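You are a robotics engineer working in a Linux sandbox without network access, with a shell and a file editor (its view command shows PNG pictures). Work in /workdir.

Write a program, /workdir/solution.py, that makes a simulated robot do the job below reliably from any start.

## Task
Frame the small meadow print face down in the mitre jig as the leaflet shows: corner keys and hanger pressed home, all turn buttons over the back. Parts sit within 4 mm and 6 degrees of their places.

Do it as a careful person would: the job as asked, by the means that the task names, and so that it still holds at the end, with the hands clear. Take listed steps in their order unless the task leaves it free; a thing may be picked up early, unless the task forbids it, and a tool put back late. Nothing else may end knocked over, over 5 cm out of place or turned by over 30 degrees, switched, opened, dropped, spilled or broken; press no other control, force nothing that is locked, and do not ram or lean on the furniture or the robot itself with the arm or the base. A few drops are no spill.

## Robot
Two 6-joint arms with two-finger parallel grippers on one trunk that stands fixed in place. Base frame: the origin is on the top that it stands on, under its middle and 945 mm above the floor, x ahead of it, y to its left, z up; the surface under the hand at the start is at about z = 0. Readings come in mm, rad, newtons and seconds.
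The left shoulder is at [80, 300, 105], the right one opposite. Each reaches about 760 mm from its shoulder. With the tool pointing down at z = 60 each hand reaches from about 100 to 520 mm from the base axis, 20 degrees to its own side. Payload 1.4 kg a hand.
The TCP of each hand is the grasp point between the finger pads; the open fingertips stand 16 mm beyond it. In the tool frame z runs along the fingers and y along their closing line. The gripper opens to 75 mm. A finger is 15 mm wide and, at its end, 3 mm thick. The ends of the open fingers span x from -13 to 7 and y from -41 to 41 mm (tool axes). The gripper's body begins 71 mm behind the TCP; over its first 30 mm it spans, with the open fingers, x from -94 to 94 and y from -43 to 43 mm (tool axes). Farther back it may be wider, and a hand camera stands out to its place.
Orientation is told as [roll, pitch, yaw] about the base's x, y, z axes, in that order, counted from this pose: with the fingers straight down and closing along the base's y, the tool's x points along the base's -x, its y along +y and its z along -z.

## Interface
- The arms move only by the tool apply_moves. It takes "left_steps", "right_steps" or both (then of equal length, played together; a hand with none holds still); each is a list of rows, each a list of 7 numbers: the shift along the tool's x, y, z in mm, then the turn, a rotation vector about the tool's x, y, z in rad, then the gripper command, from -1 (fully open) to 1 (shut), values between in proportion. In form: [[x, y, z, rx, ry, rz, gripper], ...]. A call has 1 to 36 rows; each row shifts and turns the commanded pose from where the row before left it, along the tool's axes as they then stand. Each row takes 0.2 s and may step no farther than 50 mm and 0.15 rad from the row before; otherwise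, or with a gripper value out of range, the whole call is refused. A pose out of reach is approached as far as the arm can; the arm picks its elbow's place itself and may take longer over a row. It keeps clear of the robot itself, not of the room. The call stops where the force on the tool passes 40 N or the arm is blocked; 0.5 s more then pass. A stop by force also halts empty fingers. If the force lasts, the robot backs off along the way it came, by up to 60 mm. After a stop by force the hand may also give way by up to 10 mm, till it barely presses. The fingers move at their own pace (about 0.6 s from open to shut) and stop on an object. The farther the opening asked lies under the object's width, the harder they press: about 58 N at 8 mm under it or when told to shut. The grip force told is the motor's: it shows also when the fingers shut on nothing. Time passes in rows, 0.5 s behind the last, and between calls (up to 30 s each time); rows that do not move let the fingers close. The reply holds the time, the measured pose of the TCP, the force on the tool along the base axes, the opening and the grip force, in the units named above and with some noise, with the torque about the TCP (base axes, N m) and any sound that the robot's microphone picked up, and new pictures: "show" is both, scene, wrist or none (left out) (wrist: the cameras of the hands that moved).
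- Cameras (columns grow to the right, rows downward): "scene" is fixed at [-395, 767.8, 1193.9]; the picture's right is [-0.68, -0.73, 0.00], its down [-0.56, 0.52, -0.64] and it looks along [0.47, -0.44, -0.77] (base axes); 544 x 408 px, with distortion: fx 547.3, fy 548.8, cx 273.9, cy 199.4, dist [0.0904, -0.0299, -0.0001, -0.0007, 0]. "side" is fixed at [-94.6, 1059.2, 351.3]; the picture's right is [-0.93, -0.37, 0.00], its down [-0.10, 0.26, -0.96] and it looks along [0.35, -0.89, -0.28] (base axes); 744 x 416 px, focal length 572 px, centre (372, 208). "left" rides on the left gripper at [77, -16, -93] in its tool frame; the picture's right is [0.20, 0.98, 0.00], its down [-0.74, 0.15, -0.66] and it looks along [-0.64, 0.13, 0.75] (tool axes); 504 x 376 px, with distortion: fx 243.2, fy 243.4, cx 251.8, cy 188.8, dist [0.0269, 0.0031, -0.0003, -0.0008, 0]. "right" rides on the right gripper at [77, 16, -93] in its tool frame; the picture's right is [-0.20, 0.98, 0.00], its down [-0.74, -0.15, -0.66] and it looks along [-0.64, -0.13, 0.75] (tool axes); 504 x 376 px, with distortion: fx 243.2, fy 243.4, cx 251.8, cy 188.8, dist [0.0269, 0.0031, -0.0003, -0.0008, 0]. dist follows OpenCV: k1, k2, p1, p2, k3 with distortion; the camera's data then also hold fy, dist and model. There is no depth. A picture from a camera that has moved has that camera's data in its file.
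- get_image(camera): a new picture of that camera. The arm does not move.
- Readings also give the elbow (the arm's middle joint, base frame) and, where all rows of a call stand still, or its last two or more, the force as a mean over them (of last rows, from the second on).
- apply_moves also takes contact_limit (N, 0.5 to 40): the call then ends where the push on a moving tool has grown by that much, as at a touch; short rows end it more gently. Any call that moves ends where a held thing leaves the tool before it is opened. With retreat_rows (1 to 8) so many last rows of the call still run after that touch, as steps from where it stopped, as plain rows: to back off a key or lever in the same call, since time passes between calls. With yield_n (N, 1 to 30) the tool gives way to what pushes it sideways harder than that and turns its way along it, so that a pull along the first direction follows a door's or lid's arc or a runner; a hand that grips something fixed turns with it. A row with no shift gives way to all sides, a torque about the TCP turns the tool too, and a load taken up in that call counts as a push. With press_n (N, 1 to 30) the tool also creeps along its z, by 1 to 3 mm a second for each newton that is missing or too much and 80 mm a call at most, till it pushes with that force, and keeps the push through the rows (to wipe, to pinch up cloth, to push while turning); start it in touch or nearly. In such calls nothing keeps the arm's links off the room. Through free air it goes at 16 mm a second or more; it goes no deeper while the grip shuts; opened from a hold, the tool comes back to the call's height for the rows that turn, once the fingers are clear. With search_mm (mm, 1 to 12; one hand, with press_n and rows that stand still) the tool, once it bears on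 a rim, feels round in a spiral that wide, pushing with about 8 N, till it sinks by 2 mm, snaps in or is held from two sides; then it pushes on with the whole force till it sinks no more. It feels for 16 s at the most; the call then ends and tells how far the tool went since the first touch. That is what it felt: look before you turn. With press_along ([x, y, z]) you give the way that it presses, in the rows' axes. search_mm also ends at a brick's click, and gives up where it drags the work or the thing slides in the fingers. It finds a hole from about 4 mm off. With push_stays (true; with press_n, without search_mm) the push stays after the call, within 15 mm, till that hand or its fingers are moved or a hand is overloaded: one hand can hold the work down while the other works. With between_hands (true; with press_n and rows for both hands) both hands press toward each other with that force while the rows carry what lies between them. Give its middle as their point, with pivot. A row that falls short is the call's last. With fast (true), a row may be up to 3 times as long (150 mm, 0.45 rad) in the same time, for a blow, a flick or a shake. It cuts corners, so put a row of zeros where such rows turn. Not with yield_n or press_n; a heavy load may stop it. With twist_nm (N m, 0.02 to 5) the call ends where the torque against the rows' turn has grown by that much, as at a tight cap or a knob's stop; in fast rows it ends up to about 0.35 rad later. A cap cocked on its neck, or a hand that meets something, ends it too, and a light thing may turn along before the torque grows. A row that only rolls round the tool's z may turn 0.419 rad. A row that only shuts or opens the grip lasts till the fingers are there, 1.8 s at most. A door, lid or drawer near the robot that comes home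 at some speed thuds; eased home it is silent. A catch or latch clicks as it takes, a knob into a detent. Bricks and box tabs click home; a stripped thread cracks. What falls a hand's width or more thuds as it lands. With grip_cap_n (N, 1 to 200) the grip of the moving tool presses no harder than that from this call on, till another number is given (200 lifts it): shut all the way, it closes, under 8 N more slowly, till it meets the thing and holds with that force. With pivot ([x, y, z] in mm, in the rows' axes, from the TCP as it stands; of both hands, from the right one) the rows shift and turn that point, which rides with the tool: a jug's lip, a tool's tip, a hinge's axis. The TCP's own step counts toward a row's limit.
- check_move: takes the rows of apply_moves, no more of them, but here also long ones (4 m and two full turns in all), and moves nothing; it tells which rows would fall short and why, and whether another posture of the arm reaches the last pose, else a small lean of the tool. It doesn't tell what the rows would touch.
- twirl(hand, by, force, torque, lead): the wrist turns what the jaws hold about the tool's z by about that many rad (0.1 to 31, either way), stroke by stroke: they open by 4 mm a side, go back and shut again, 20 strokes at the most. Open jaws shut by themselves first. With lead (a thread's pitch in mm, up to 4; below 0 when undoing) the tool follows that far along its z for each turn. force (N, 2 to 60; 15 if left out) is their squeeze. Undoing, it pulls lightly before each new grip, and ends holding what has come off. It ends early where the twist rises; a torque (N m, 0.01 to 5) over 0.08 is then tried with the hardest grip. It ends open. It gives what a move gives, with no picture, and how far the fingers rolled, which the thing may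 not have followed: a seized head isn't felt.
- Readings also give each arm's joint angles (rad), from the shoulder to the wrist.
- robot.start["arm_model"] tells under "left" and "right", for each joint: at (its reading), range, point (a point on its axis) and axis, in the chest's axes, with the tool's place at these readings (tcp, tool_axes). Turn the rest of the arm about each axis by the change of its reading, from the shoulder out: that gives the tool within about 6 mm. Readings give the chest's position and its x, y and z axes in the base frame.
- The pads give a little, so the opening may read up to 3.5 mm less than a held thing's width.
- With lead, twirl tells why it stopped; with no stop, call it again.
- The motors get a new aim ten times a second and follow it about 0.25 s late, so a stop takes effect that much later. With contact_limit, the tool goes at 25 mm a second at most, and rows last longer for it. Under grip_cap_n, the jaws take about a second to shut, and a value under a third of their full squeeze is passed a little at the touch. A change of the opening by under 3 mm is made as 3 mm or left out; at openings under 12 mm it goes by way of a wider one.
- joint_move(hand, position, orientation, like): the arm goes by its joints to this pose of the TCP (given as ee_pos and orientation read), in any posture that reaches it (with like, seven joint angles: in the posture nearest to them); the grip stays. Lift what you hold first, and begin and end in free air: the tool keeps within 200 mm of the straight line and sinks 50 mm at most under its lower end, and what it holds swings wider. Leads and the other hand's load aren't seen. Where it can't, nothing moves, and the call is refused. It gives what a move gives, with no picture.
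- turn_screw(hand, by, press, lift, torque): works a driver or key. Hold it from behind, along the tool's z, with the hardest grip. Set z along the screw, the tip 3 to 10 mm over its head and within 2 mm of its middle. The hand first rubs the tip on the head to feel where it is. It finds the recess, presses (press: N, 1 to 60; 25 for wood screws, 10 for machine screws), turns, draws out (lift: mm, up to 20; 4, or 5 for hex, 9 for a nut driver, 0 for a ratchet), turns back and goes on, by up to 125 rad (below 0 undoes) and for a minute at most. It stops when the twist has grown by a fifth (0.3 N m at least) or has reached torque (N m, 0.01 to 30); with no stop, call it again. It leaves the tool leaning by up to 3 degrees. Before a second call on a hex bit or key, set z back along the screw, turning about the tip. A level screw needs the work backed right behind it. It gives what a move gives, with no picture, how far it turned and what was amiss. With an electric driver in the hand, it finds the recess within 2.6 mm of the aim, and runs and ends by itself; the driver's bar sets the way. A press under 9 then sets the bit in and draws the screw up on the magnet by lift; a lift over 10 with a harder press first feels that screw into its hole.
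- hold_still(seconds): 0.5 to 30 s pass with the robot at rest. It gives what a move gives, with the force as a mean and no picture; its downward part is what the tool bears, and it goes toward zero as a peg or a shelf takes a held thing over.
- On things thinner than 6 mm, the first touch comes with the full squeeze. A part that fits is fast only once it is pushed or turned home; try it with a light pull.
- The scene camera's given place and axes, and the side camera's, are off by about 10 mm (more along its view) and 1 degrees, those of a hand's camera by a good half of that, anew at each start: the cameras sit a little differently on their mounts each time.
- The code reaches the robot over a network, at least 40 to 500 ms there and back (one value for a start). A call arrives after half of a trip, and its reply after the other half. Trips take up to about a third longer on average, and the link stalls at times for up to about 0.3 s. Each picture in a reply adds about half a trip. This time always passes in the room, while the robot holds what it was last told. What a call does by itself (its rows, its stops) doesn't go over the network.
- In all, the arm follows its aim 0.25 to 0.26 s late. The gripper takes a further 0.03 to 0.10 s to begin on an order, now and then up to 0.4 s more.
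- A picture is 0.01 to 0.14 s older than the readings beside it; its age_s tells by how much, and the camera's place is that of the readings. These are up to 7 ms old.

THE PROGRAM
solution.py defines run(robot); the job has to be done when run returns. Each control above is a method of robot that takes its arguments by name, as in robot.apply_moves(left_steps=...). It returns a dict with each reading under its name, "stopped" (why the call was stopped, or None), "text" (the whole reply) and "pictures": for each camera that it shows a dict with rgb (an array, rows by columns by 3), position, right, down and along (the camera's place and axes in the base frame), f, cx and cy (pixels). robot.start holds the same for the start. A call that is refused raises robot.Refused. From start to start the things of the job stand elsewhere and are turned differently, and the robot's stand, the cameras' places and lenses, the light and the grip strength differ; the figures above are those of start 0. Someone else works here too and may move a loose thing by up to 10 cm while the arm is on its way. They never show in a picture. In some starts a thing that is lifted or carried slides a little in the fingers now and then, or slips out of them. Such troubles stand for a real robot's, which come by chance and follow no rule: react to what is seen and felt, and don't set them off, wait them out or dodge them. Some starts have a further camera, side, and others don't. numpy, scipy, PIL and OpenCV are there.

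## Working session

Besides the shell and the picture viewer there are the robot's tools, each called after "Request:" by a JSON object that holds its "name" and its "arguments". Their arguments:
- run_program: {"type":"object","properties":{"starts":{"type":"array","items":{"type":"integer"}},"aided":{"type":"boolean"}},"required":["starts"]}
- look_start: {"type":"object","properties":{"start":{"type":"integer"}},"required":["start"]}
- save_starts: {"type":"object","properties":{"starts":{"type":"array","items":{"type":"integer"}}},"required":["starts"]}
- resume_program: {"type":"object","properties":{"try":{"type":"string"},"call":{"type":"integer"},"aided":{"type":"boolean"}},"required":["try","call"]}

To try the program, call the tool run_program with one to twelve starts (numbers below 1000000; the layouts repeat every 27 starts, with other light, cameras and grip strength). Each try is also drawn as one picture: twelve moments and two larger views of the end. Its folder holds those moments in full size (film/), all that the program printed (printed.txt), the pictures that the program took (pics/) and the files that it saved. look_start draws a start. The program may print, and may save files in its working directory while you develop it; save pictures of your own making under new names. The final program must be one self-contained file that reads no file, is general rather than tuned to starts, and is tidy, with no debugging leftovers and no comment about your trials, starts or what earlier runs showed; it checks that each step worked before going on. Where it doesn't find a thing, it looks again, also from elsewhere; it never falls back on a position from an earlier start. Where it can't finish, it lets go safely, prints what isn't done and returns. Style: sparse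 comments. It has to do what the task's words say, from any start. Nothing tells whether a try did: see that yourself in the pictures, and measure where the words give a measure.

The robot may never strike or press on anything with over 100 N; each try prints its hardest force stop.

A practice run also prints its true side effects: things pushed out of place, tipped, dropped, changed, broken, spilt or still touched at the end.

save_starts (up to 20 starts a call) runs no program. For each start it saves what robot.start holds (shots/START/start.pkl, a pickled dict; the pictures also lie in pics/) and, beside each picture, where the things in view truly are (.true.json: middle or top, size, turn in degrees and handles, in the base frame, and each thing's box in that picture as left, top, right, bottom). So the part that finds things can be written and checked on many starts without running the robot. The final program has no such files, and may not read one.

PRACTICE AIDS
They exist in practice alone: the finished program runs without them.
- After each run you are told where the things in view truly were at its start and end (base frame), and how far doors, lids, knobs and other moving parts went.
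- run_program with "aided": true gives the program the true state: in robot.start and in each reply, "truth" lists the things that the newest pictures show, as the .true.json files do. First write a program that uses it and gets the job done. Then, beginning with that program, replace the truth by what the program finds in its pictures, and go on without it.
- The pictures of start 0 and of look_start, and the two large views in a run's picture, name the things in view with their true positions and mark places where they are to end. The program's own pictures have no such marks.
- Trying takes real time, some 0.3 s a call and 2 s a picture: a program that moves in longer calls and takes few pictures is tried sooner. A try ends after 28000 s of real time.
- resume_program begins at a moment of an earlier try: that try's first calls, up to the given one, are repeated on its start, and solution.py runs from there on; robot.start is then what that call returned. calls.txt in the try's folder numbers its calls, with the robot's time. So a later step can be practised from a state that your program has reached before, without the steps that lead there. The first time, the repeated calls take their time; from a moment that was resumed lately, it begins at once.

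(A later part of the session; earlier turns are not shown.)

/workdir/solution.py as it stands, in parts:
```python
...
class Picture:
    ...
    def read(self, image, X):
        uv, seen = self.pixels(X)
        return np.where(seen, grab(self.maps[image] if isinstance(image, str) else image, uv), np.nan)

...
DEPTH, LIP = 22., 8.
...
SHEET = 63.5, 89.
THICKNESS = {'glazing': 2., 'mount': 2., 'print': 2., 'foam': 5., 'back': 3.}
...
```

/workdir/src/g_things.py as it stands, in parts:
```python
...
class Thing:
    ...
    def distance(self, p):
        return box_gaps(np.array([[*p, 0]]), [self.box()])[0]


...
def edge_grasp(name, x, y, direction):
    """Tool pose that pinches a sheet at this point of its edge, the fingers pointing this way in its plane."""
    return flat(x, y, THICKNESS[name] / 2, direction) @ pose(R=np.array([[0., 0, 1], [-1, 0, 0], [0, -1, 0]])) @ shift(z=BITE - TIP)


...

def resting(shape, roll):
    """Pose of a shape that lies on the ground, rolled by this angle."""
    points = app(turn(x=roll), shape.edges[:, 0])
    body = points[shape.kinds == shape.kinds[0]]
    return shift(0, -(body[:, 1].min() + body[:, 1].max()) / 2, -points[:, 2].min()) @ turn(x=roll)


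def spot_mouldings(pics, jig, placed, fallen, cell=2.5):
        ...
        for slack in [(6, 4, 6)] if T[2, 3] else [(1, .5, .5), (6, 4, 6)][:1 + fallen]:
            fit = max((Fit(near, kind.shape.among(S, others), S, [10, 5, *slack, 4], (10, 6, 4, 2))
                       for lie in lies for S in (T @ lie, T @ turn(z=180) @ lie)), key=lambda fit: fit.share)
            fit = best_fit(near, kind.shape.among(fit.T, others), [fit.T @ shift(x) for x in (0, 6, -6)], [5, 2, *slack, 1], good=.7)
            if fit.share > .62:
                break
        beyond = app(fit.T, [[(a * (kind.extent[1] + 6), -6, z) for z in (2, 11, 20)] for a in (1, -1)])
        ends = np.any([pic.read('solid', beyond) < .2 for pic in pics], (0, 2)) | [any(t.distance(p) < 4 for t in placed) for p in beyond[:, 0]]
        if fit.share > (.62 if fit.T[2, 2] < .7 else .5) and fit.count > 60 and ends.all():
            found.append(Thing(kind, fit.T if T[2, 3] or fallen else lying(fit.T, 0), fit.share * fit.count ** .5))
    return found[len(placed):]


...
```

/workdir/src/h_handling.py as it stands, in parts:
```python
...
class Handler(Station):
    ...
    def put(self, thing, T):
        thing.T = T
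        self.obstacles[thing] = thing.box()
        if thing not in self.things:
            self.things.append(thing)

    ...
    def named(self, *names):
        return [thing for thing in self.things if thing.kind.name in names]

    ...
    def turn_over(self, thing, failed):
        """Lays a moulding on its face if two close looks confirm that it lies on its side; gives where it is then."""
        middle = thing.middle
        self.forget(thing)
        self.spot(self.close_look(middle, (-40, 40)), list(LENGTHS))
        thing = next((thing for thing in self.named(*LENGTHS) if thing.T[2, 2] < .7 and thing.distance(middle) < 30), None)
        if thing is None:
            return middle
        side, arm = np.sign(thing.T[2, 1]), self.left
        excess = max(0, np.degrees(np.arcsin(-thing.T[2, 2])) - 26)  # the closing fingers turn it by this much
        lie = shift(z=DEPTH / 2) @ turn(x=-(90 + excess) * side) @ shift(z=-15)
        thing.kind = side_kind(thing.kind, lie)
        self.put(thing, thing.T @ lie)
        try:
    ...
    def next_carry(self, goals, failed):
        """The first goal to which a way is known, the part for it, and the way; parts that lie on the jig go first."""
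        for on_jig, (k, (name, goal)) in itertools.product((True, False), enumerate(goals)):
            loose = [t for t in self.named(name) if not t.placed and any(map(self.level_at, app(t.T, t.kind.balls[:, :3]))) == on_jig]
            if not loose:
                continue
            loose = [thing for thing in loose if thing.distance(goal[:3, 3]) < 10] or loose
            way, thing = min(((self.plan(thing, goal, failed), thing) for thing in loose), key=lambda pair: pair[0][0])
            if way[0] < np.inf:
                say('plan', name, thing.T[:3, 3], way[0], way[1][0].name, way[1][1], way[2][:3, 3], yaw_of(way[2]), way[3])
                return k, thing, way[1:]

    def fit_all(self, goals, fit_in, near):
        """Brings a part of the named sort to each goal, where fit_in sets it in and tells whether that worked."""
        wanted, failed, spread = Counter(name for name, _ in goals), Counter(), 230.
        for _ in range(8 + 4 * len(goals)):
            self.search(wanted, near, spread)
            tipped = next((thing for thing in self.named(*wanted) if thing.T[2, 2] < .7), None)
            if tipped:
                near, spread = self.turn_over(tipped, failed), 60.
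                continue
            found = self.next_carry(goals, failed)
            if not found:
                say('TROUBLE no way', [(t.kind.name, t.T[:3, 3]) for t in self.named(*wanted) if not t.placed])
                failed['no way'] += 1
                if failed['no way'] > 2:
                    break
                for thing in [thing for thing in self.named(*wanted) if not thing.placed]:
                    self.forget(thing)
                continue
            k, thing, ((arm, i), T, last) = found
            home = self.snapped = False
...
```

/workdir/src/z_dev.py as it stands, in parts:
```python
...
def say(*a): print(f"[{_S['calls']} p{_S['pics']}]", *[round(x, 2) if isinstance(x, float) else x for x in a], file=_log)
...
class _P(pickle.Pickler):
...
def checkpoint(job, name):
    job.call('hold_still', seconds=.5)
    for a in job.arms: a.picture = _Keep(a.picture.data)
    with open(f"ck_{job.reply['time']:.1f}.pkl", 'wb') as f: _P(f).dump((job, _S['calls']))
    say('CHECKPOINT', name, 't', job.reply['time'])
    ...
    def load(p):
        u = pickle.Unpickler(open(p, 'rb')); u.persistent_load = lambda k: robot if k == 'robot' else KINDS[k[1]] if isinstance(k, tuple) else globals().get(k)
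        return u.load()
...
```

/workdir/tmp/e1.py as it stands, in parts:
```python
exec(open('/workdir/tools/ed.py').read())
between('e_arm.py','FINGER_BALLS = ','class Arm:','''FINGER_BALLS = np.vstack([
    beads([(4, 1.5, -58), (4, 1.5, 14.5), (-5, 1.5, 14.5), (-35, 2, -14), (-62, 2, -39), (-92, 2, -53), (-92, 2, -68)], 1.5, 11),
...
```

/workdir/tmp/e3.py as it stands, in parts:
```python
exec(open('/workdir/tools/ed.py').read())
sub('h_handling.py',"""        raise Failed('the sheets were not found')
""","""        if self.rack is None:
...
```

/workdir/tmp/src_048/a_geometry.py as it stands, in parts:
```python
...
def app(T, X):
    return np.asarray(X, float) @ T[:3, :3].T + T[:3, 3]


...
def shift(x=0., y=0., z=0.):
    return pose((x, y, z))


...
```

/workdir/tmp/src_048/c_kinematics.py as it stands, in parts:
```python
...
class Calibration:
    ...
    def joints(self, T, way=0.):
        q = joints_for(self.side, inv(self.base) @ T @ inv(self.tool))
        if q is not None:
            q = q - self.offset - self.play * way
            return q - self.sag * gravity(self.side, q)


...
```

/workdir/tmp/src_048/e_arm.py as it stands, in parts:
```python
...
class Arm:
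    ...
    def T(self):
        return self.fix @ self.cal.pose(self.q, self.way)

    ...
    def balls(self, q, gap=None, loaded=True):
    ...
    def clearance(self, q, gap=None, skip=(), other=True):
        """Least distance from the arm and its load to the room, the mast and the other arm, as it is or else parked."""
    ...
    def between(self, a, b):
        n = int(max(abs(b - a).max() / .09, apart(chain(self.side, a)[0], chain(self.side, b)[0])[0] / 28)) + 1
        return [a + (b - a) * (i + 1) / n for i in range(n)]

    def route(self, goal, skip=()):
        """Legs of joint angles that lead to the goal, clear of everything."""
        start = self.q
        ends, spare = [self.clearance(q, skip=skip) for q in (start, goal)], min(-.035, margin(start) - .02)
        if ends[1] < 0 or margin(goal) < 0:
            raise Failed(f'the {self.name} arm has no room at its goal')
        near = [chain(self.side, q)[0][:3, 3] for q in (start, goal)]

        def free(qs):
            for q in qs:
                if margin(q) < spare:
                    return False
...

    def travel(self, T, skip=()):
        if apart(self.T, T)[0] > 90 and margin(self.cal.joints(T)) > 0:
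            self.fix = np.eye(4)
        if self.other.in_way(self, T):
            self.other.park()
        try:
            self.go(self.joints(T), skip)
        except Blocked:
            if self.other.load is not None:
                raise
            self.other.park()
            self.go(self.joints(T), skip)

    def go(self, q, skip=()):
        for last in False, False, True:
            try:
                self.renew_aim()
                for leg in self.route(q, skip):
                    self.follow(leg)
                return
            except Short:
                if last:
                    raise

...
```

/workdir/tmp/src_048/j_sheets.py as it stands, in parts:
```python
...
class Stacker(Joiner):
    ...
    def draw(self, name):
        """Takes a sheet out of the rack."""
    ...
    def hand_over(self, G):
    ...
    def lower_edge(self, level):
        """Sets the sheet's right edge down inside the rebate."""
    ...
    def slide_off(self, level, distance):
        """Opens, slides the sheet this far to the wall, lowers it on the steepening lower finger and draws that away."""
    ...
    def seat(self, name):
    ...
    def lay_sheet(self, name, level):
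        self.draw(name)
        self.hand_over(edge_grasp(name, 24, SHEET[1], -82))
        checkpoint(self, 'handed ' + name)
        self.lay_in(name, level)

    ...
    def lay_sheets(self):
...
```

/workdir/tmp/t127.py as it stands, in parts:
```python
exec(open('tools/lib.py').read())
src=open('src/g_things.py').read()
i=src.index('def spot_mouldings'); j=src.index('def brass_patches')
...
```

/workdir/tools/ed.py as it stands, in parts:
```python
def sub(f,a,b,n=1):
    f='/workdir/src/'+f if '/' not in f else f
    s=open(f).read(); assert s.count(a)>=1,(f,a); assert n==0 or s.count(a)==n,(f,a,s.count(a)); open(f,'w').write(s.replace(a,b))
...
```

```bash
cd /workdir && cat src/j_sheets.py; cat build.sh
```

```text
# ---------------------------------------------------------------- the sheets

class Stacker(Joiner):
    """The right hand draws each sheet from the rack and passes it to the left, which lays it in like a lid."""

    def pinch(self, thing, G):
        """Grips a sheet in the rack with the hand upright, since a leaning sheet wedges in its slot."""
        arm = self.right
        arm.gap = OPEN
        arm.travel(shift(z=50) @ thing.T @ G)
        starts = [thing.T @ shift(z=z) for z in (0, -4, 4)]
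        fit = best_fit([self.look(arm)], self.scene(thing, thing.T), starts, [.5, .7, 2, .5, 1, .2], (8, 6, 4, 3, 2), .75)
        aside = (inv(thing.T @ G) @ fit.T @ G)[1, 3] * (fit.share > .55)
        say('racked', fit.share, fit.count, tw(inv(thing.T) @ fit.T), aside)
        goal = thing.T @ G @ shift(y=aside / 2)
        arm.gap = 28
        arm.move(shift(z=20) @ goal)
        arm.settle(shift(z=20) @ goal, 1.5, 3, 1.5, tries=4)
        arm.move(goal, 8)
        arm.settle(goal, 1, 1, .8, tries=5)
        if apart(arm.T, goal)[0] < 4:
            hold = inv(arm.T) @ thing.T
            arm.fingers(0)
            say('grip', arm.opening, tw(inv(goal) @ arm.T), arm.force)
            if self.pinches(arm, thing):
                return squared(hold, G)
        raise Lost(f'the {thing.kind.name} was missed')

    def draw(self, name):
        """Takes a sheet out of the rack."""
        arm, thing, failed = self.right, self.racked[name], Counter()
        for _ in range(5):
            self.find_rack()
            costs = {}
            for (_, i), cost in self.grips(thing, thing.T, [(arm, i) for i in range(thing.kind.exact)]).items():
                q = arm.joints(shift(z=50) @ thing.T @ thing.kind.grasps[i][1])
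                if margin(q) > .02 and arm.clearance(q, OPEN, other=False) > 1:
                    costs[i] = cost + .15 / min(margin(q), .3) + 3 * failed[i]
            if not costs:
                raise Failed(f'the {name} is out of reach')
            i = min(costs, key=costs.get)
            say('draw', name, i, list(costs))
            try:
                arm.load, arm.hold = thing, self.pinch(thing, thing.kind.grasps[i][1])
                del self.racked[name], self.obstacles[thing]
                arm.move(shift(z=35) @ arm.T, 8)
                say('drawn', arm.force)
                return arm.move(self.clear_of_rack(thing) @ inv(arm.hold), 15)
            except Failed as trouble:
                if arm.load and not isinstance(trouble, Slipped):
                    raise
                say('TROUBLE', trouble)
                arm.load, self.racked[name] = None, thing
                failed[i] += 1
                arm.fingers(28)
                arm.lift(40)
        raise Failed(f'the {name} could not be taken')

    def clear_of_rack(self, thing):
        """The nearest pose in a drawn sheet's own plane at which it is clear of the others."""
        arm, rack = self.right, [box(self.rack, -89, 89, -95, 95, 0, 133)]
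        middle = self.rack @ pose(app(inv(self.rack), thing.T[:3, 3]))
        for back, up, pitch in sorted(itertools.product(range(0, 241, 40), (50, 100, 155, 185), (0, 12, 24, 36)), key=sum):
            T = middle @ shift(-back, 0, up) @ turn(y=-pitch) @ inv(middle) @ thing.T
            if box_gaps(moved(T, thing.kind.balls), rack).min() > 12 and \
                    min(map(margin, arm.line(T @ inv(arm.hold)))) > .02 and arm.room(T @ inv(arm.hold)) > 12:
                return T
        return shift(z=15) @ arm.T @ arm.hold

    def pinches(self, arm, thing):
        return .4 < arm.opening < thing.kind.width + 1.5

    def meetings(self, G):
        """Poses of the right hand's sheet at which the left can take it by the grasp G, the best first."""
        giver, taker, options = self.right, self.left, []
        for _ in range(600):
            x, y, z, yaw, pitch, roll = self.random.uniform((280, -150, 200, -80, 0, 25), (380, 100, 280, -20, 40, 60))
            S = flat(x, y, z, yaw) @ turn(roll, pitch) @ pose(R=in_rack('back')[:3, :3])
            qs = [arm.joints(T @ shift(z=back)) for arm, T in ((giver, S @ inv(giver.hold)), (taker, S @ G)) for back in (0, -50)]
            if min(map(margin, qs)) > .15:
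                room = min(*(arm.clearance(q, 30, other=False) for arm, q in zip((giver, giver, taker, taker), qs)),
                           ball_gap(giver.balls(qs[0], loaded=False), taker.balls(qs[2], 30)))
                options.append((min(room, 45) + 30 * min(min(map(margin, qs)), .35) - abs(y - self.jig[1, 3]) / 100, S))
        say('handover', sorted(round(o[0], 1) for o in options)[-3:])
        return [S for _, S in sorted(options, key=lambda option: -option[0])]

    def hand_over(self, G):
        giver, taker = self.right, self.left
        thing = giver.load
        for S in self.meetings(G)[:4]:
            try:
                giver.travel(S @ inv(giver.hold))
                goal = giver.T @ giver.hold @ G
                taker.gap = 30
                taker.travel(goal @ shift(z=-50))
                taker.move(goal, 10)
                taker.settle(goal, 1, 1, 1, tries=5)
                hold = inv(taker.T) @ giver.T @ giver.hold
                taker.fingers(0)
                say('taken', taker.opening, giver.opening, tw(inv(goal) @ taker.T), taker.force, giver.force)
                if self.pinches(taker, thing):
                    break
                G = G @ shift(z=8)
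            except Slipped:
                raise
            except Failed as trouble:
                say('TROUBLE', trouble)
            taker.fingers(30)
            if taker.clearance(taker.q) < 15:
                taker.move(taker.T @ shift(z=-50))
            taker.park()
        else:
            raise Failed(f'the {thing.kind.name} was not handed over')
        giver.fingers(30)
        giver.load, taker.load, taker.hold = None, thing, squared(hold, G)
        giver.move(giver.T @ shift(z=-45))

    def hinged(self, level, angle, gap=0., height=0.):
        """Pose of a sheet that leans with its right edge on this level, so far from the rebate's wall."""
        return self.jig @ shift(0, gap - 90.5, level + height) @ turn(x=angle) @ shift(y=SHEET[1])

    def measure_sheet(self, pic):
        """Learns from the right hand's picture how the sheet sits in the left hand; tells whether it was seen."""
        arm = self.left
        if not self.pinches(arm, arm.load):
            raise Slipped(f'the {arm.load.kind.name} slipped out')
        T = arm.T @ arm.hold
        starts = [T @ shift(x, y) for y in (0, -4, 4) for x in (0, -4, 4)]
        fit = best_fit([pic], self.scene(arm.load, T), starts, [3, 3, 1.5, .7, .7, 1], (8, 6, 4, 3, 2), .92)
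        if fit.share < .85:
            pads = T @ shift(*app(inv(arm.hold), (0, 0, TIP - 6))[:2])
            starts = [pads @ turn(z=a) @ shift(x, y) @ inv(pads) @ T for a in (0, -4, 4, -8, 8) for x in (0, -8, 8) for y in (0, -9, 9, 18)]
            slid = best_fit([pic], self.scene(arm.load, T), starts, [6, 6, 2, 1, 1, 4], (16, 11, 7, 5, 3, 2), .88)
            fit = slid if slid.share > fit.share + .06 else fit
        say('sheet', fit.share, fit.count, tw(inv(T) @ fit.T))
        if fit.share > .5:
            arm.hold = inv(arm.T) @ fit.T
        return fit.share > .5

    def lower_edge(self, level):
        """Sets the sheet's right edge down inside the rebate."""
        arm, corners = self.left, [(x, -SHEET[1], 0) for x in (-SHEET[0], SHEET[0])]
        arm.travel(self.hinged(DEPTH, 22, 8, 24) @ inv(arm.hold))
        self.measure_sheet(self.right.view(app(self.jig, (0, -50, 40)), 205, 95, 10))
        for _ in range(5):
            arm.move(self.hinged(DEPTH, 20, 6, 7) @ inv(arm.hold), 8)
            self.measure_sheet(self.look(self.right))
            for z, gap, height in (DEPTH + 3, 6, 2), (DEPTH - 3, 5.5, 1.2), ((DEPTH - 3 + level) / 2, 3.5, 2), (level, 3, 2):
                arm.settle(self.hinged(z, 20, gap) @ inv(arm.hold), .7, height, .7, app(arm.hold, np.mean(corners, 0)), 4)
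                say('settled', app(inv(self.jig) @ arm.T @ arm.hold, corners).ravel())
            seen = self.measure_sheet(self.look(self.right))
            x, y, z = app(inv(self.jig) @ arm.T @ arm.hold, corners).T
            say('edge', x, y, z, arm.force)
            if seen and abs(x.mean()) < 1.5 and z.max() < max(level + 2, DEPTH - 4) and (level > LIP or y.max() < -85.3):
                return y.mean() + 90.5
        raise Failed(f'the {arm.load.kind.name} does not enter the frame')

    def slide_off(self, level, distance):
        """Opens, slides the sheet this far to the wall, lowers it on the steepening lower finger and draws that away."""
        arm, gap = self.left, 30.
        G, rest = inv(arm.hold), shift(0, SHEET[1], arm.load.kind.width / 2 - gap / 2)
        bite = SHEET[1] - app(G, (0, 0, TIP))[1] + 2
        arm.fingers(gap)
        arm.load = None
        first, poses = (inv(self.jig) @ self.hinged(level, 20) @ rest)[2, 3], []
        for t in np.linspace(0, 1, 16)[1:]:
            z = first + ramp(t, .2, 1) * (DEPTH + 5 + bite * np.sin(rad(50)) - first)
            y = np.sqrt((2 * SHEET[1]) ** 2 - (z - level) ** 2) - 93.5 + (distance + 3) * ramp(t, .2, 0)
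            poses.append(self.jig @ shift(0, y, z) @ turn(x=20 + 30 * ramp(t, .2, 1)) @ inv(rest) @ G)
        arm.follow([arm.joints(T) for T in poses])
        say('ramp', bite, tw(inv(poses[-1]) @ arm.T), app(inv(self.jig) @ arm.T, [(0, 15, 16), (0, -15, 16)]).ravel())
        arm.move(shift(y=bite * .65 + 15) @ poses[-1], 4)
        arm.move(shift(0, 55, 50) @ poses[-1])

    def post(self, pic, others=()):
        """Fit of the post on the back, taken to lie flush in the frame."""
        starts = [self.jig @ shift(POST_AT + x, y, DEPTH) for x in (0, 5, -5) for y in (0, 5, -5)]
        fit = best_fit([pic], POST.among(starts[0], others), starts, [5, 5, 0, 0, 0, 0], (8, 5, 3, 2))
        say('post', fit.share, fit.count, tw(inv(starts[0]) @ fit.T))
        return fit.T if fit.share > .6 else None

    def lies_flat(self, name, pic):
        """A sheet that is in leaves the rebate's edges bare; the back, as brown as they, is judged by its post."""
        if name == 'back':
            T = self.post(pic)
            return T is not None and abs(app(inv(self.jig) @ T, (-POST_AT, 1.5, 0))[:2]).max() < 3
        edges = [(x, 90.5, 21) for x in range(-56, 57, 8)] + [(x, y, DEPTH) for x in (-66.2, 66.2) for y in range(-80, 81, 10)]
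        bare = pic.read('solid', app(self.jig, edges))
        say('bare', (bare < .15).sum(), (bare >= .15).sum(), np.sort(bare)[:6])
        return (bare < .15).sum() < 5 and (bare >= .15).sum() > 20

    def rub(self, name, radius):
        """Drags a sheet by its left end to the right and round, with the shut fingertips, so that it drops off the rim."""
        arm, tool = self.point_at(app(self.jig, (0, 76, DEPTH + THICKNESS[name])))
        arm.move(shift(z=-9) @ tool, 8)
        dragged = pose(-radius * self.jig[:3, 1] - 9 * UP) @ tool
        arm.move(dragged, 3)
        say('dragged', tw(inv(tool) @ arm.T), arm.force)
        arm.wiggle(shift(z=-2) @ blend(shift(z=-9) @ tool, dragged, .4), radius)
        say('rubbed', tw(inv(tool) @ arm.T), arm.force)
        arm.move(shift(z=40) @ tool)

    def shove(self):
        """Pushes a sheet off the left rim by its edge, with the shut fingertips, beside the turn button."""
        arm = self.left
        path = [self.jig @ grasp(15, y, DEPTH + z, 0, 0) for y, z in ((152, 3), (110, 2.5), (101, -1.5), (91.3, -1.5))]
        arm.gap = OPEN
        arm.travel(shift(z=50) @ path[-1])
        self.look(arm)
        arm.fingers(0)
        arm.move(shift(z=40) @ path[0])
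        arm.move(path[0])
        for T in path:
            arm.move(T, 4)
            arm.settle(T, 1.2, 2 if T is path[-1] else 1.2, 2, tries=3)
            say('shove', app(inv(self.jig) @ arm.T, (0, 0, TIP)), arm.force)
        arm.move(shift(0, 6, 6) @ path[-1])
        arm.move(shift(0, 6, 45) @ path[-1])

    def seat(self, name):
        pic = self.look(self.right)
        for radius, heading in (0, 80), (10, 60), (14, 95), (0, 80), (20, 60), (14, 95):
            if self.lies_flat(name, pic):
                return
            if radius:
                self.rub(name, radius)
            else:
                self.shove()
            pic = self.right.view(app(self.jig, (0, 0, DEPTH)), 220, heading, 10, 25)
        if not self.lies_flat(name, pic):
            raise Failed(f'the {name} does not lie flat in the frame')

    def lay_sheet(self, name, level):
        self.draw(name)
        self.hand_over(edge_grasp(name, 24, SHEET[1], -82))
        checkpoint(self, 'handed ' + name)
        self.lay_in(name, level)

    def lay_in(self, name, level):
        thing = self.left.load
        self.slide_off(level, self.lower_edge(level))
        self.put(thing, self.jig @ shift(z=level))
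        thing.placed = True
        self.seat(name)
        self.floor = level + THICKNESS[name]

    def lay_sheets(self):
        level = LIP
        for name, thickness in THICKNESS.items():
            if name in self.racked:
                self.lay_sheet(name, level)
            elif self.left.load and self.left.load.kind.name == name: self.lay_in(name, level)  # DEV
            level += thickness


#!/bin/bash
# build.sh [experiment]
cd /workdir
if [ -n "$1" ]; then cat src/[a-y]_*.py src/z_dev.py "$1" > solution.py; else cat src/[a-y]_*.py > solution.py; fi
python -m py_compile solution.py && wc -l solution.py
```

```bash
cd /workdir && grep -l "slipped out" runs/*/log.txt | while read f; do n=$(grep -n "slipped out" $f | head -1 | cut -d: -f1); echo "$f grips_before=$(head -$n $f | grep -c '] grip ') restored=$(grep -c restored $f) n=$(grep -c 'TROUBLE.*slipped out' $f) $(head -$n $f | grep -E '] (plan|draw) ' | tail -1 | cut -c1-60)"; done; echo; for r in 03 04; do echo $r $(grep -h '] plan key' runs/${r}*/log.txt | wc -l) keys $(grep -hE '] plan (short|long)' runs/${r}*/log.txt | wc -l) mould $(grep -h '] plan hanger' runs/${r}*/log.txt | wc -l) hanger $(grep -h '] draw ' runs/${r}*/log.txt | wc -l) sheets; done
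```

```text
runs/038_start27/log.txt grips_before=4 restored=0 n=1 [239 p43] plan long [254.62 590.7    0.  ] 2.0 left 0 [225.9
runs/038_start78/log.txt grips_before=1 restored=0 n=1 [86 p25] plan short [341.96 254.41   0.  ] 11.25 left 0 [299
runs/042_start27/log.txt grips_before=3 restored=0 n=2 [126 p28] plan long [353.53 374.77   0.  ] 4.28 left 4 [374.
runs/046_start94/log.txt grips_before=3 restored=0 n=1 [143 p32] plan long [253.44 105.98   0.  ] 3.47 right 1 [373
runs/047_start107/log.txt grips_before=4 restored=0 n=1 [182 p35] plan long [374.19 115.55  14.83] 3.47 left 6 [374.
runs/048_start118/log.txt grips_before=4 restored=0 n=1 [164 p31] plan long [299.98 153.2   17.1 ] 2.0 left 0 [225.9
runs/048_start119/log.txt grips_before=5 restored=0 n=1 [193 p40] plan short [411.78 535.09   0.  ] 11.49 left 0 [29
runs/048_start122/log.txt grips_before=12 restored=0 n=1 [512 p76] draw glazing 16 [3, 4, 9, 10, 11, 16, 17, 18, 23, 
runs/050_start134/log.txt grips_before=7 restored=0 n=1 [246 p44] plan short [277.41 400.74  -0.31] 11.0 left 0 [300

03 114 keys 116 mould 15 hanger 71 sheets
04 208 keys 291 mould 68 hanger 183 sheets
```

```bash
cd /workdir && cp -r src tmp/src_050 && python - <<'EOF'
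exec(open('tools/ed.py').read())
sub('h_handling.py',"""            if tipped:
                near, spread = self.turn_over(tipped, failed), 60.
                continue
            found = self.next_carry(goals, failed)
            if not found:
""","""            found = None if tipped and not failed['tipped'] else self.next_carry(goals, failed)
            if tipped and not found:
                failed['tipped'] += 1
                near, spread = self.turn_over(tipped, failed), 60.
                continue
            if not found:
""")
sub('h_handling.py',"""            loose = [t for t in self.named(name) if not t.placed and any(map(self.level_at, app(t.T, t.kind.balls[:, :3]))) == on_jig]
""","""            loose = [t for t in self.named(name) if not t.placed and not tipped(t.T)
                     and any(map(self.level_at, app(t.T, t.kind.balls[:, :3]))) == on_jig]
""")
sub('h_handling.py',"""            tipped = next((thing for thing in self.named(*wanted) if thing.T[2, 2] < .7), None)
            found = None if tipped and not failed['tipped'] else self.next_carry(goals, failed)
            if tipped and not found:
                failed['tipped'] += 1
                near, spread = self.turn_over(tipped, failed), 60.
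""","""            fallen = next((thing for thing in self.named(*wanted) if tipped(thing.T)), None)
            found = None if fallen and not failed['turning over'] else self.next_carry(goals, failed)
            if fallen and not found:
                failed['turning over'] += 1
                near, spread = self.turn_over(fallen, failed), 60.
""")
sub('h_handling.py',"if thing.T[2, 2] < .7 and thing.distance(middle) < 30","if tipped(thing.T) and thing.distance(middle) < 30")
sub('g_things.py',"(.62 if fit.T[2, 2] < .7 else .5)","(.62 if tipped(fit.T) else .5)")
sub('g_things.py',"def resting(shape, roll):","""def tipped(T):
    return T[2, 2] < .7


def resting(shape, roll):""")
sub('j_sheets.py',"""            except Slipped:
                raise
            except Failed as trouble:
                say('TROUBLE', trouble)
""","""            except Failed as trouble:
                say('TROUBLE', trouble)
                if isinstance(trouble, Slipped):
                    raise
""")
between('j_sheets.py',"    def lay_sheet(self, name, level):",None,'''    def lay_sheets(self):
        level = LIP
        for name, thickness in THICKNESS.items():
            if name not in self.racked and not (self.left.load and self.left.load.kind.name == name): level += thickness; continue  # DEV
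            if self.left.load: self.lay_in(name, level); level += thickness; continue  # DEV
            self.draw(name)
            self.hand_over(edge_grasp(name, 24, SHEET[1], -82))
            checkpoint(self, 'handed ' + name)
            self.lay_in(name, level)
            level += thickness

    def lay_in(self, name, level):
        thing = self.left.load
        self.slide_off(level, self.lower_edge(level))
        self.put(thing, self.jig @ shift(z=level))
        thing.placed = True
        self.seat(name)
        self.floor = level + THICKNESS[name]


''')
sub('e_arm.py',"def route(self, goal, skip=()):","def route(self, goal):")
sub('e_arm.py',"self.clearance(q, skip=skip)","self.clearance(q)",2)
sub('e_arm.py',"def travel(self, T, skip=()):","def travel(self, T):")
sub('e_arm.py',"self.go(self.joints(T), skip)","self.go(self.joints(T))",2)
sub('e_arm.py',"def go(self, q, skip=()):","def go(self, q):")
sub('e_arm.py',"self.route(q, skip)","self.route(q)")
EOF
cat > build.sh <<'EOF'
#!/bin/bash
# build.sh [experiment]
cd /workdir
if [ -n "$1" ]; then cat src/[a-y]_*.py src/z_dev.py "$1" > solution.py
else cat src/[a-y]_*.py | grep -vE '^\s*(say|checkpoint)\(|# DEV' > solution.py; fi
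python -m py_compile solution.py && wc -l solution.py
EOF
./build.sh && grep -nE "say\(|checkpoint|_S\[|tw\(" solution.py; grep -n "tipped" solution.py; cat src/a_geometry.py src/c_kinematics.py
```

```text
2196 solution.py
1169:def tipped(T):
1218:        if fit.share > (.62 if tipped(fit.T) else .5) and fit.count > 60 and ends.all():
1645:        thing = next((thing for thing in self.named(*LENGTHS) if tipped(thing.T) and thing.distance(middle) < 30), None)
1691:            loose = [t for t in self.named(name) if not t.placed and not tipped(t.T)
1705:            fallen = next((thing for thing in self.named(*wanted) if tipped(thing.T)), None)
"""Frames the small meadow print face down in the mitre jig, as the leaflet shows.

Lengths are in mm, poses are 4 x 4 matrices in the base frame with z = 0 on the bench.
"""
import itertools
from collections import Counter
from contextlib import suppress

import cv2
import numpy as np
from scipy.spatial import ConvexHull
from scipy.spatial.transform import Rotation

# ---------------------------------------------------------------- geometry

norm = np.linalg.norm
rad = np.radians
DOWN = np.diag([-1., 1., -1.])
UP = np.array([0., 0., 1.])


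class Failed(Exception):
    """A step did not work."""


def rot(v):
    return cv2.Rodrigues(np.array(v, float))[0]


def rotvec(R):
    return Rotation.from_matrix(R).as_rotvec()


def pose(p=(0, 0, 0), R=np.eye(3)):
    T = np.eye(4)
    T[:3, :3], T[:3, 3] = R, p
    return T


def inv(T):
    return pose(-T[:3, :3].T @ T[:3, 3], T[:3, :3].T)


def app(T, X):
    return np.asarray(X, float) @ T[:3, :3].T + T[:3, 3]


def twist(v):
    return pose(v[:3], rot(v[3:]))


def untwist(T):
    return np.r_[T[:3, 3], rotvec(T[:3, :3])]


def shift(x=0., y=0., z=0.):
    return pose((x, y, z))


def turn(x=0., y=0., z=0.):
    """Turns by these degrees about x, then y, then z."""
    return pose(R=rot([0, 0, rad(z)]) @ rot([0, rad(y), 0]) @ rot([rad(x), 0, 0]))


def flat(x, y, z=0., yaw=0.):
    return shift(x, y, z) @ turn(z=yaw)


def yaw_of(T):
    return np.degrees(np.arctan2(T[1, 0], T[0, 0]))


def wrap(a, period=360.):
    return (a + period / 2) % period - period / 2


def downward(p, yaw=0., pitch=0., roll=0.):
    """Tool pose with the fingers down; pitch swings them away from the camera's side."""
    return pose(p) @ turn(roll, -pitch, yaw) @ pose(R=DOWN)


def blend(A, B, t):
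    return pose(A[:3, 3] + t * (B[:3, 3] - A[:3, 3]), A[:3, :3] @ rot(t * rotvec(A[:3, :3].T @ B[:3, :3])))


def apart(A, B):
    """Distance and angle in degrees between two poses."""
    c = (np.trace(A[:3, :3].T @ B[:3, :3]) - 1) / 2
    return norm(A[:3, 3] - B[:3, 3]), np.degrees(np.arccos(np.clip(c, -1, 1)))


def ramp(x, a, b):
    return np.clip((x - a) / (b - a), 0, 1)


def robust_fit(fun, x, scale, prior, iters=3, weights=1.):
    """Gauss-Newton with Cauchy weights and a prior around zero; gives x, residuals, information."""
    for _ in range(iters):
        r = fun(x)
        J = np.stack([(fun(x + e) - r) / 1e-4 for e in np.eye(len(x)) * 1e-4], 1)
        w = weights / (1 + (r / scale) ** 2)
        H = J.T @ (J * w[:, None])
        x = x - np.linalg.solve(H + np.diag(1 / prior ** 2), J.T @ (w * r) + x / prior ** 2)
    return x, fun(x), H


# ---------------------------------------------------------------- kinematics

UPPER, FORE, BEND = 264., np.hypot(245, 60), np.arctan2(60, 245)
WRIST_TO_TCP = np.array([44., 0., 166.3])
LOW = np.array([-2.4, -1.45, .5, -1.5, -1.5, -2.03])
HIGH = np.array([2.4, 2., 2.95, 1.5, 1.5, 2.03])


def joints_for(side, T):
    """Joint angles of an ideal arm at a tool pose; None beyond its reach."""
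    R = T[:3, :3]
    w = T[:3, 3] - R @ WRIST_TO_TCP - [60, 300 * side, 105]
    azimuth = np.arctan2(w[1], w[0])
    R = rot([0, 0, -azimuth]) @ R
    swing, pitch = np.arcsin(np.clip(R[1, 2], -1, 1)), np.arctan2(R[0, 2], -R[2, 2])
    M = (rot([0, -pitch, 0]) @ rot([swing, 0, 0]) @ DOWN).T @ R
    r, h = np.hypot(w[0], w[1]) - 20 - 74 * np.sin(pitch), w[2] + 74 * np.cos(pitch)
    c = (UPPER ** 2 + r * r + h * h - FORE ** 2) / (2 * UPPER * np.hypot(r, h))
    if abs(c) > 1:
        return None
    shoulder = np.arctan2(r, h) - np.arccos(c)
    elbow = np.arctan2(r - UPPER * np.sin(shoulder), h - UPPER * np.cos(shoulder)) + BEND - shoulder
    return np.array([azimuth, shoulder, elbow, np.pi - pitch - shoulder - elbow, swing, np.arctan2(M[1, 0], M[0, 0])])


def chain(side, q):
    """Tool pose of an ideal arm, and a point on and the direction of each joint's axis."""
    Z = rot([0, 0, q[0]])
    foot, f = np.array([60., 300 * side, 105]), q[1] + q[2] - BEND
    shoulder = foot + Z[:, 0] * 20
    elbow = shoulder + UPPER * (Z[:, 0] * np.sin(q[1]) + UP * np.cos(q[1]))
    wrist = elbow + FORE * (Z[:, 0] * np.sin(f) + UP * np.cos(f))
    B = Z @ rot([0, q[1] + q[2] + q[3] - np.pi, 0])
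    centre = wrist - 74 * B[:, 2]
    R = B @ rot([q[4], 0, 0]) @ DOWN @ rot([0, 0, q[5]])
    return (pose(centre + R @ WRIST_TO_TCP, R), np.array([foot, shoulder, elbow, wrist, centre, centre]),
            np.array([UP, Z[:, 1], Z[:, 1], Z[:, 1], B[:, 0], R[:, 2]]))


def gravity(side, q):
    T, P, A = chain(side, q)
    places = np.array([P[0], (P[1] + P[2]) / 2, (P[2] + P[3]) / 2, P[3] + .74 * (P[4] - P[3]) + 30 * A[4], P[4],
                       app(T, (-35, 0, -90))])
    weights = np.triu(np.tile([0, .0144, .0096, .0046, .0039, .0059], (6, 1)))
    lever = weights @ places - weights.sum(1)[:, None] * P
    return lever[:, 0] * A[:, 1] - lever[:, 1] * A[:, 0]


def margin(q):
    """How far a posture is from the joints' limits, and from the wrist's standing over the arm's foot."""
    if q is None:
        return -1.
    radius = 20 + UPPER * np.sin(q[1]) + FORE * np.sin(q[1] + q[2] - BEND) + 74 * np.sin(q[1] + q[2] + q[3])
    return min((q - LOW).min(), (HIGH - q).min(), (radius - 40) / 120)


class Calibration:
    """How the true tool pose follows from the motors: offsets, sag, play, and the arm's and tool's seats."""
    MEAN = np.r_[np.zeros(6), rad([0, .035, .02, .4, .55, 0]), rad([-.14, -.04, -.02, -.03, -.05, -.05]), np.zeros(6),
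                 0, 0, .7, 0, 0, 0]
    SPREAD = np.r_[[.05] * 6, rad([.01, .03, .04, .25, .25, .2]), [rad(.03)] * 6,
                   1.5, 1.5, 1.5, .01, .01, 1e-5, .4, .25, .4, .002, .003, .002]

    def __init__(self, side, x=np.zeros(30)):
        self.side, self.x = side, x
        v = self.MEAN + x * self.SPREAD
        self.offset, self.sag, self.play = v[:6], v[6:12], v[12:18]
        self.base, self.tool = pose(R=rot(v[21:24])), twist(v[24:])
        home = downward((400, 300 * side, 125))
        self.base[:3, 3] = home[:3, 3] + v[18:21] - self.pose(joints_for(side, home))[:3, 3]

    def pose(self, q, way=0., load=None):
        load = gravity(self.side, q) if load is None else load
        return self.base @ chain(self.side, q + self.offset + self.sag * load + self.play * way)[0] @ self.tool

    def joints(self, T, way=0.):
        q = joints_for(self.side, inv(self.base) @ T @ inv(self.tool))
        if q is not None:
            q = q - self.offset - self.play * way
            return q - self.sag * gravity(self.side, q)


def fit_calibration(views, jig, x):
    """Both arms' calibrations and the jig's pose; a view is (side, joints, way, jig in the tool's frame)."""
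    loads = [gravity(side, q) for side, q, *_ in views]

    def unpack(x):
        return {1: Calibration(1, x[3:33]), -1: Calibration(-1, x[33:])}, jig @ flat(x[0] * 40, x[1] * 40, 0, x[2] * 8)

    def errors(x):
        arms, J = unpack(x)
        out = []
        for (side, q, way, seen), load in zip(views, loads):
            E = inv(J) @ arms[side].pose(q, way, load) @ seen
            out += [E[:3, 3] / .3, (E - E.T)[[2, 0, 1], [1, 2, 0]] / rad(.16)]
        return np.concatenate(out)

    x = robust_fit(errors, x, 1e3, np.ones(63), 1)[0]
    x = robust_fit(errors, x, 4., np.ones(63), 2)[0]
    return x, *unpack(x)
```

```bash
cd /workdir && cat src/b_vision.py
```

```text
# ---------------------------------------------------------------- pictures and model fitting

def grab(im, uv):
    shape = uv.shape[:-1]
    uv = uv.reshape(shape[0], -1, 2).astype(np.float32)
    out = cv2.remap(im, uv[..., 0], uv[..., 1], cv2.INTER_LINEAR, borderMode=cv2.BORDER_REPLICATE)
    return out.reshape(shape + im.shape[2:])


def covered(D, balls):
    """Which rays from the origin meet one of these balls (x, y, z, radius)."""
    C = balls[:, :3]
    return (D @ C.T / norm(D, axis=-1)[..., None] > np.sqrt(np.maximum((C * C).sum(1) - balls[:, 3] ** 2, 0))).any(-1)


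class Picture:
    """A hand camera's picture, with maps of how much each pixel looks like each material."""

    def __init__(self, data, mount, opening, T=np.eye(4)):
        self.f = np.array([data['f'], data.get('fy', data['f'])])
        self.c = np.array([data['cx'], data['cy']])
        self.k = np.array(data.get('dist', np.zeros(5)), float)
        self.T, self.mount, self.opening = T, mount, opening
        self.im = data['rgb'].astype(np.float32)
        self.size = np.array(self.im.shape[1::-1])
        own = self.hand_mask()
        grey = np.median(self.im[cv2.erode(own, np.ones((15, 15))) > 0], 0) + 4
        self.hidden = cv2.dilate(own, np.ones((7, 7))).astype(np.float32)
        smooth = (cv2.GaussianBlur(self.im, (0, 0), .7) + 4) * grey.mean() / grey * [.985, .985, 1.03]
        r, g, b = np.log(smooth).transpose(2, 0, 1).astype(np.float32)
        self.red, self.warm, self.light = r - g, g - b, g - np.log(grey.mean())
        yellow = np.maximum(ramp(g - b, .42, .62) * ramp(r - g, .62, .52), ramp(g - b - 1.5 * abs(r - g), .1, .2)) * ramp(r - g, -.15, -.05)
        self.maps = {
            'blue': ramp(b - r, .2, .36),
            'yellow': yellow,
            'wood': ramp(r - g - .7 * np.clip(g - b, -.06, .1), .075, .155) * (1 - yellow),
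            'finger': ramp(self.light, .62, .42) * ramp(np.hypot(r - g, g - b + .04), .2, .12),
        }
        self.maps['solid'] = self.maps['wood'] + yellow
        self.maps['metal'] = 1 - self.maps['solid']
        self.maps['slot'], self.maps['paper'] = -self.light, 2 * self.light
        glare = ramp(cv2.GaussianBlur(self.im, (0, 0), .7).max(2), 205, 225) * ramp(g - b, -.02, .02)
        pale = np.maximum(glare, .45 * ramp(g - b, .12, .26))
        self.maps['brass'] = np.maximum(yellow, pale * cv2.dilate(cv2.erode(yellow, np.ones((2, 2))), np.ones((25, 25))))

    def project(self, X):
        x, y = X[..., 0] / X[..., 2], X[..., 1] / X[..., 2]
        r, k = np.minimum(x * x + y * y, 3), self.k
        g = 1 + r * (k[0] + r * (k[1] + r * k[4]))
        return np.stack([x * g + 2 * k[2] * x * y + k[3] * (r + 2 * x * x),
                         y * g + k[2] * (r + 2 * y * y) + 2 * k[3] * x * y], -1) * self.f + self.c

    def ray(self, uv):
        uv = np.asarray(uv, float)
        X = np.concatenate([(uv - self.c) / self.f, np.ones(uv.shape[:-1] + (1,))], -1)
        for _ in range(4):
            X[..., :2] += (uv - self.project(X)) / self.f
        return X

    def on_level(self, uv, z):
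        d = self.ray(uv) @ self.T[:3, :3].T
        return self.T[:3, 3] + d * ((z - self.T[2, 3]) / np.minimum(d[..., 2:], -1e-3))

    def pixels(self, X):
        """Pixels of points in the base frame, and which of them are in sight."""
        C = app(inv(self.T), X)
        front = C[..., 2] > 15
        C[..., 2] = np.maximum(C[..., 2], 15)
        uv = self.project(C)
        return uv, front & (uv > 3).all(-1) & (uv < self.size - 4).all(-1) & (grab(self.hidden, uv) < .5)

    def read(self, image, X):
        uv, seen = self.pixels(X)
        return np.where(seen, grab(self.maps[image] if isinstance(image, str) else image, uv), np.nan)

    def hand_mask(self):
        mask = np.zeros(self.im.shape[:2], np.uint8)
        parts = [(P + [0, self.opening / 2, 0]) * [1, s, 1] for P in FINGER_PARTS for s in (1, -1)]
        parts.append(np.array([(x, y, z) for x, z in ((9, -58), (9, -90), (-60, -58), (-60, -100))
                               for y in (-self.opening / 2 - 27, self.opening / 2 + 27)]))
        for P in parts:
            uv = self.project(app(inv(self.mount), P))
            cv2.fillConvexPoly(mask, cv2.convexHull(uv.round().astype(np.int32)), 1)
        return mask

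    def hide(self, balls):
        D = self.ray(np.stack(np.meshgrid(np.arange(2, self.size[0], 4), np.arange(2, self.size[1], 4)), -1))
        mask = covered(D, moved(inv(self.T), balls)).astype(np.float32)
        self.hidden = np.maximum(self.hidden, cv2.resize(mask, tuple(self.size)))

    def blobs(self, material, least):
        mask = (self.maps[material] > .5) & (self.hidden < .5)
        n, labels, stats, _ = cv2.connectedComponentsWithStats(mask.astype(np.uint8))
        return [np.argwhere(labels == i)[:, ::-1].astype(float) for i in range(1, n) if stats[i, 4] >= least]


def hull(V):
    e = ConvexHull(V).equations
    return e[np.unique(e.round(4), axis=0, return_index=True)[1]]


def cast(H, origin, D, grow=0.):
    """Distance along each ray to a convex solid."""
    d = D @ H[:, :3].T
    t = -(H[:, :3] @ origin + H[:, 3] - grow) / np.where(abs(d) < 1e-9, 1e-9, d)
    near, far = np.where(d < 0, t, -np.inf).max(-1), np.where(d >= 0, t, np.inf).min(-1)
    return np.where((near < far) & (near > 0), near, np.inf)


def ring(points, z):
    return [(x, y, z) for x, y in points]


def rect(x0, x1, y0, y1, inset=0.):
    (x0, x1), (y0, y1) = sorted((x0, x1)), sorted((y0, y1))
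    return [(x0 + inset, y0 + inset), (x1 - inset, y0 + inset), (x1 - inset, y1 - inset), (x0 + inset, y1 - inset)]


def circle(r, x=0., y=0., n=16):
    return [(x + r * np.cos(a), y + r * np.sin(a)) for a in np.arange(n) * 2 * np.pi / n]


def prism(points, z0, z1):
    return ring(points, z0), ring(points, z1)


class Shape:
    """Convex solids of known materials; their outlines are what is matched in pictures."""

    def __init__(self):
        self.edges, self.kinds, self.solids = np.zeros((0, 2, 3)), np.array([], str), []

    def add(self, material, *rings, edges=True):
        rings = [np.array(r, float) for r in rings]
        self.solids.append((hull(np.vstack(rings)), material))
        if edges:
            E = [(r[i - 1], r[i]) for r in rings for i in range(len(r))]
            E += [pair for a, b in zip(rings, rings[1:]) for pair in zip(a, b)]
            self.edges = np.concatenate([self.edges, [e for e in E if norm(e[1] - e[0]) > .1]])
            self.kinds = np.concatenate([self.kinds, [material] * (len(self.edges) - len(self.kinds))])
        return self

    def join(self, other, T=np.eye(4), edges=True):
        self.solids += [(H @ inv(T), m) for H, m in other.solids]
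        if edges:
            self.edges = np.concatenate([self.edges, app(T, other.edges)])
            self.kinds = np.concatenate([self.kinds, other.kinds])
        return self

    def among(self, T, others):
        """This shape at T, together with the solids of other (shape, pose) pairs that may hide it."""
        scene = Shape().join(self)
        for shape, at in others:
            scene.join(shape, inv(T) @ at, False)
        return scene

    def seen_material(self, T, D):
        """Material met by camera rays D; T takes the shape into the camera's frame."""
        origin, D = inv(T)[:3, 3], D @ T[:3, :3]
        depth = [cast(H, origin, D) for H, _ in self.solids] + [np.full(len(D), 1e9)]
        return np.array([m for _, m in self.solids] + ['none'])[np.argmin(depth, 0)]

    def outline(self, pic, T, gap=3.):
        """Visible points where a material ends: points, pixels, outward normals, their edges' numbers."""
        ends = app(T, self.edges)
        ends[..., 2] = np.maximum(ends[..., 2], 15)
        count = np.clip(norm(pic.project(ends[:, 1]) - pic.project(ends[:, 0]), axis=1) / gap, 1, 100).astype(int)
        i = np.repeat(np.arange(len(count)), count)
        t = np.concatenate([(np.arange(n) + .5) / n for n in count])
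        along = self.edges[i, 1] - self.edges[i, 0]
        X = self.edges[i, 0] + along * t[:, None]
        C = app(T, X)
        C[:, 2] = np.maximum(C[:, 2], 1)
        uv = pic.project(C)
        d = pic.project(C + along @ T[:3, :3].T * 1e-4) - uv
        N = d[:, ::-1] * [1, -1] / (norm(d, axis=1)[:, None] + 1e-12)
        ok = (C[:, 2] > 15) & (uv > 4).all(1) & (uv < pic.size - 5).all(1) & (grab(pic.hidden, uv) < .5)
        origin = inv(T)[:3, 3]
        depth = norm(X - origin, axis=1)
        for H, _ in self.solids:
            ok[ok] = cast(H, origin, (X[ok] - origin) / depth[ok, None], -.03) > depth[ok] - .4
        X, uv, N, i = X[ok], uv[ok], N[ok], i[ok]
        a, b, far_a, far_b = [self.seen_material(T, pic.ray(uv + k * N)) == self.kinds[i] for k in (-.3, .3, -2, 2)]
        ok = (a != b) & (far_a == a) & (far_b == b)
        return X[ok], uv[ok], (N * np.where(a, 1, -1)[:, None])[ok], i[ok]


def find_edges(pic, uv, N, kinds, reach, avoid_hand=True):
    """Seeks along each normal for the step at which the material ends."""
    ks = np.arange(-reach - 3, reach + 3.01, .5)
    P = uv[:, None] + ks[None, :, None] * N[:, None]
    side = N[:, None, ::-1] * [1, -1]
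    colour = (grab(pic.im, P) + grab(pic.im, P + side) + grab(pic.im, P - side)) / 3
    step = norm(colour[:, 8:-4] - colour[:, 4:-8], axis=2)
    inside = np.zeros(P.shape[:2], np.float32)
    for kind in set(kinds):
        inside[kinds == kind] = grab(pic.maps[kind], P[kinds == kind]) if kind in pic.maps else -.1 * ks
    score = np.sqrt(step) * np.clip(inside[:, 2:-10] - inside[:, 11:-1], 0, 1) * np.exp(-.5 * (ks[6:-6] / reach) ** 2)
    if avoid_hand:
        score *= grab(pic.hidden, P[:, 6:-6]) < .5
    score[:, 1:-1] *= (step[:, 1:-1] >= step[:, 2:]) & (step[:, 1:-1] > step[:, :-2])
    k, j = score[:, 1:-1].argmax(1) + 1, np.arange(len(uv))
    a, b, c = step[j, k - 1], step[j, k], step[j, k + 1]
    offset = ks[6:-6][k] + np.clip(.25 * (a - c) / np.minimum(a - 2 * b + c, -1e-6), -.5, .5)
    return score[j, k] > 1.3, uv + offset[:, None] * N


class Fit:
    """Pose of a shape in some pictures; slack is the expected error in x, y, z (mm) and about them (degrees)."""

    def __init__(self, pics, shape, T, slack, reaches=(10, 6, 3, 2)):
        slack = np.r_[slack[:3], rad(slack[3:])]
        free = slack > 0
        x = np.zeros(free.sum())
        self.T, self.share, self.count = T, 0., 0

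        def posed(x):
            v = np.zeros(6)
            v[free] = x
            return T @ twist(v)

        for reach in reaches:
            found, sought, met, weights = [], [], [], []
            for pic in pics:
                X, uv, N, i = shape.outline(pic, inv(pic.T) @ posed(x))
                if len(X):
                    kinds = shape.kinds[i]
                    ok, at = find_edges(pic, uv, N, kinds, reach)
                    weights += list(1 / (.1 * np.bincount(i[ok])[i[ok]] + .2))  # the points of one edge err together
                    found.append((pic, inv(pic.T), X[ok], N[ok], at[ok]))
                    sought += list(kinds)
                    met += list(kinds[ok])
            if sum(len(f[2]) for f in found) < 8:
                self.share, self.count = 0., 0
                return

            def errors(x):
                P = posed(x)
                return np.concatenate([((pic.project(app(C @ P, X)) - at) * N).sum(1) for pic, C, X, N, at in found])

            x, r, self.information = robust_fit(errors, x, reach / 4, slack[free], weights=np.array(weights))
            self.T, self.count = posed(x), int((abs(r) < 1).sum())
            met = np.array(met)[abs(r) < 1]
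            self.share = min([self.count / len(sought)] + [((met == k).sum() + 8) / sought.count(k) + .1 for k in set(sought)])


def best_fit(pics, shape, starts, slack, reaches=(6, 4, 3, 2), good=.85):
    """The first good fit from these starting poses, or else the best."""
    best = None
    for T in starts:
        fit = Fit(pics, shape, T, slack, reaches)
        best = fit if best is None or fit.share > best.share + .02 and fit.count > .8 * best.count else best
        if best.share > good:
            break
    return best


# ---------------------------------------------------------------- the gripper as its camera sees it

FINGER_OUTER = np.array([(5.2, 3.67, 12.1), (5.4, 7.49, -10.4), (5.4, 8.59, -14.4), (5.7, 17.86, -37), (5.2, 24, -50.8)])
FINGER_INNER = np.array([(3.5, .56, 15.2), (-5.7, .6, 15.5), (-9.5, .59, 11.9), (-18.7, .5, .9), (-34.5, 1.56, -16.6),
                         (-50.3, 2.6, -34.7)])
FINGER_PARTS = [np.array([(5.5, 0, 16), (-6, 0, 16), (5.5, 3, 16), (-6, 3, 16), (5.5, 0, -14), (5.5, 8.6, -14),
                          (-32, 1, -14), (-32, 6, -14)]),
                np.array([(5.5, 0, -14), (5.5, 8.6, -14), (-32, 1, -14), (5.5, 1, -62), (5.5, 25, -62), (5.5, 24, -50),
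                          (-72, 3, -58)])]
TIP = 16.


def nominal_mount(side):
    along = np.array([-.644, .133 * side, .753])
    right = np.array([along[1], -along[0], 0]) / norm(along[:2])
    along /= norm(along)
    return pose((77, -16 * side, -93), np.stack([right, np.cross(along, right), along], 1))


def fit_mount(pics, side):
    """The camera's pose on the gripper, from the outlines of the empty fingers."""
    x, t = np.zeros(6), (np.arange(12)[:, None] + .5) / 12
    for reach in (45, 30, 20, 10, 5, 3, 2):
        found, T = [], inv(nominal_mount(side) @ twist(x))
        for pic, sign, (line, out) in itertools.product(pics, (1, -1), ((FINGER_OUTER, 1), (FINGER_INNER, -1))):
            line = (line + [0, pic.opening / 2, 0]) * [1, sign, 1]
            X = np.vstack([a + (b - a) * t for a, b in zip(line, line[1:])])
            uv = pic.project(app(T, X))
            d = pic.project(app(T, X + np.repeat(np.diff(line, axis=0), len(t), 0) * 1e-3)) - uv
            N = d[:, ::-1] * [1, -1] / norm(d, axis=1)[:, None]
            N *= np.sign(N[:, :1]) * sign * out
            ok, at = find_edges(pic, uv, N, np.full(len(X), 'finger'), reach, False)
            ok &= (at > 2).all(1) & (at < pic.size - 3).all(1)
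            found.append((pic, X[ok], N[ok], at[ok]))

        def errors(x):
            T = inv(nominal_mount(side) @ twist(x))
            return np.concatenate([((pic.project(app(T, X)) - at) * N).sum(1) for pic, X, N, at in found])

        x, r, H = robust_fit(errors, x, reach / 4, np.r_[[6.] * 3, [.015] * 3] / max(1, reach / 5))
    return nominal_mount(side) @ twist(x), (abs(r) < 1).sum() / (216 * len(pics))
```

```bash
cd /workdir && cat > tools/unused.py <<'EOF'
import ast,re,collections
src=open('/workdir/solution.py').read(); t=ast.parse(src)
words=collections.Counter(re.findall(r'[A-Za-z_]\w*',src))
for n in ast.walk(t):
    if isinstance(n,(ast.FunctionDef,ast.ClassDef)) and words[n.name]<2 and not n.name.startswith('__'): print('unused def',n.name)
    if isinstance(n,ast.Attribute) and isinstance(n.ctx,ast.Store) and not any(isinstance(m,ast.Attribute) and m.attr==n.attr and isinstance(m.ctx,ast.Load) for m in ast.walk(t)): print('unread attr',n.attr,n.lineno)
    if isinstance(n,ast.FunctionDef):
        st={m.id for m in ast.walk(n) if isinstance(m,ast.Name) and isinstance(m.ctx,ast.Store)}|{a.arg for a in n.args.args}|{m.name for m in ast.walk(n) if isinstance(m,ast.ExceptHandler) and m.name}
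        ld={m.id for m in ast.walk(n) if isinstance(m,ast.Name) and isinstance(m.ctx,ast.Load)}
        u=st-ld-{'_','self'}
        if u: print('unused in',n.name,u)
for n in t.body:
    if isinstance(n,ast.Assign):
        for m in ast.walk(n):
            if isinstance(m,ast.Name) and isinstance(m.ctx,ast.Store) and words[m.id]<2: print('unused global',m.id)
print('longest',max(map(len,src.split('\n'))), sum(len(l)>130 for l in src.split('\n')))
EOF
python tools/unused.py
```

```text
unused in fit_mount {'H'}
unused def run
unused in set_down {'thing'}
unread attr red 137
unread attr warm 137
unread attr x 471
unread attr information 347
longest 145 29
```

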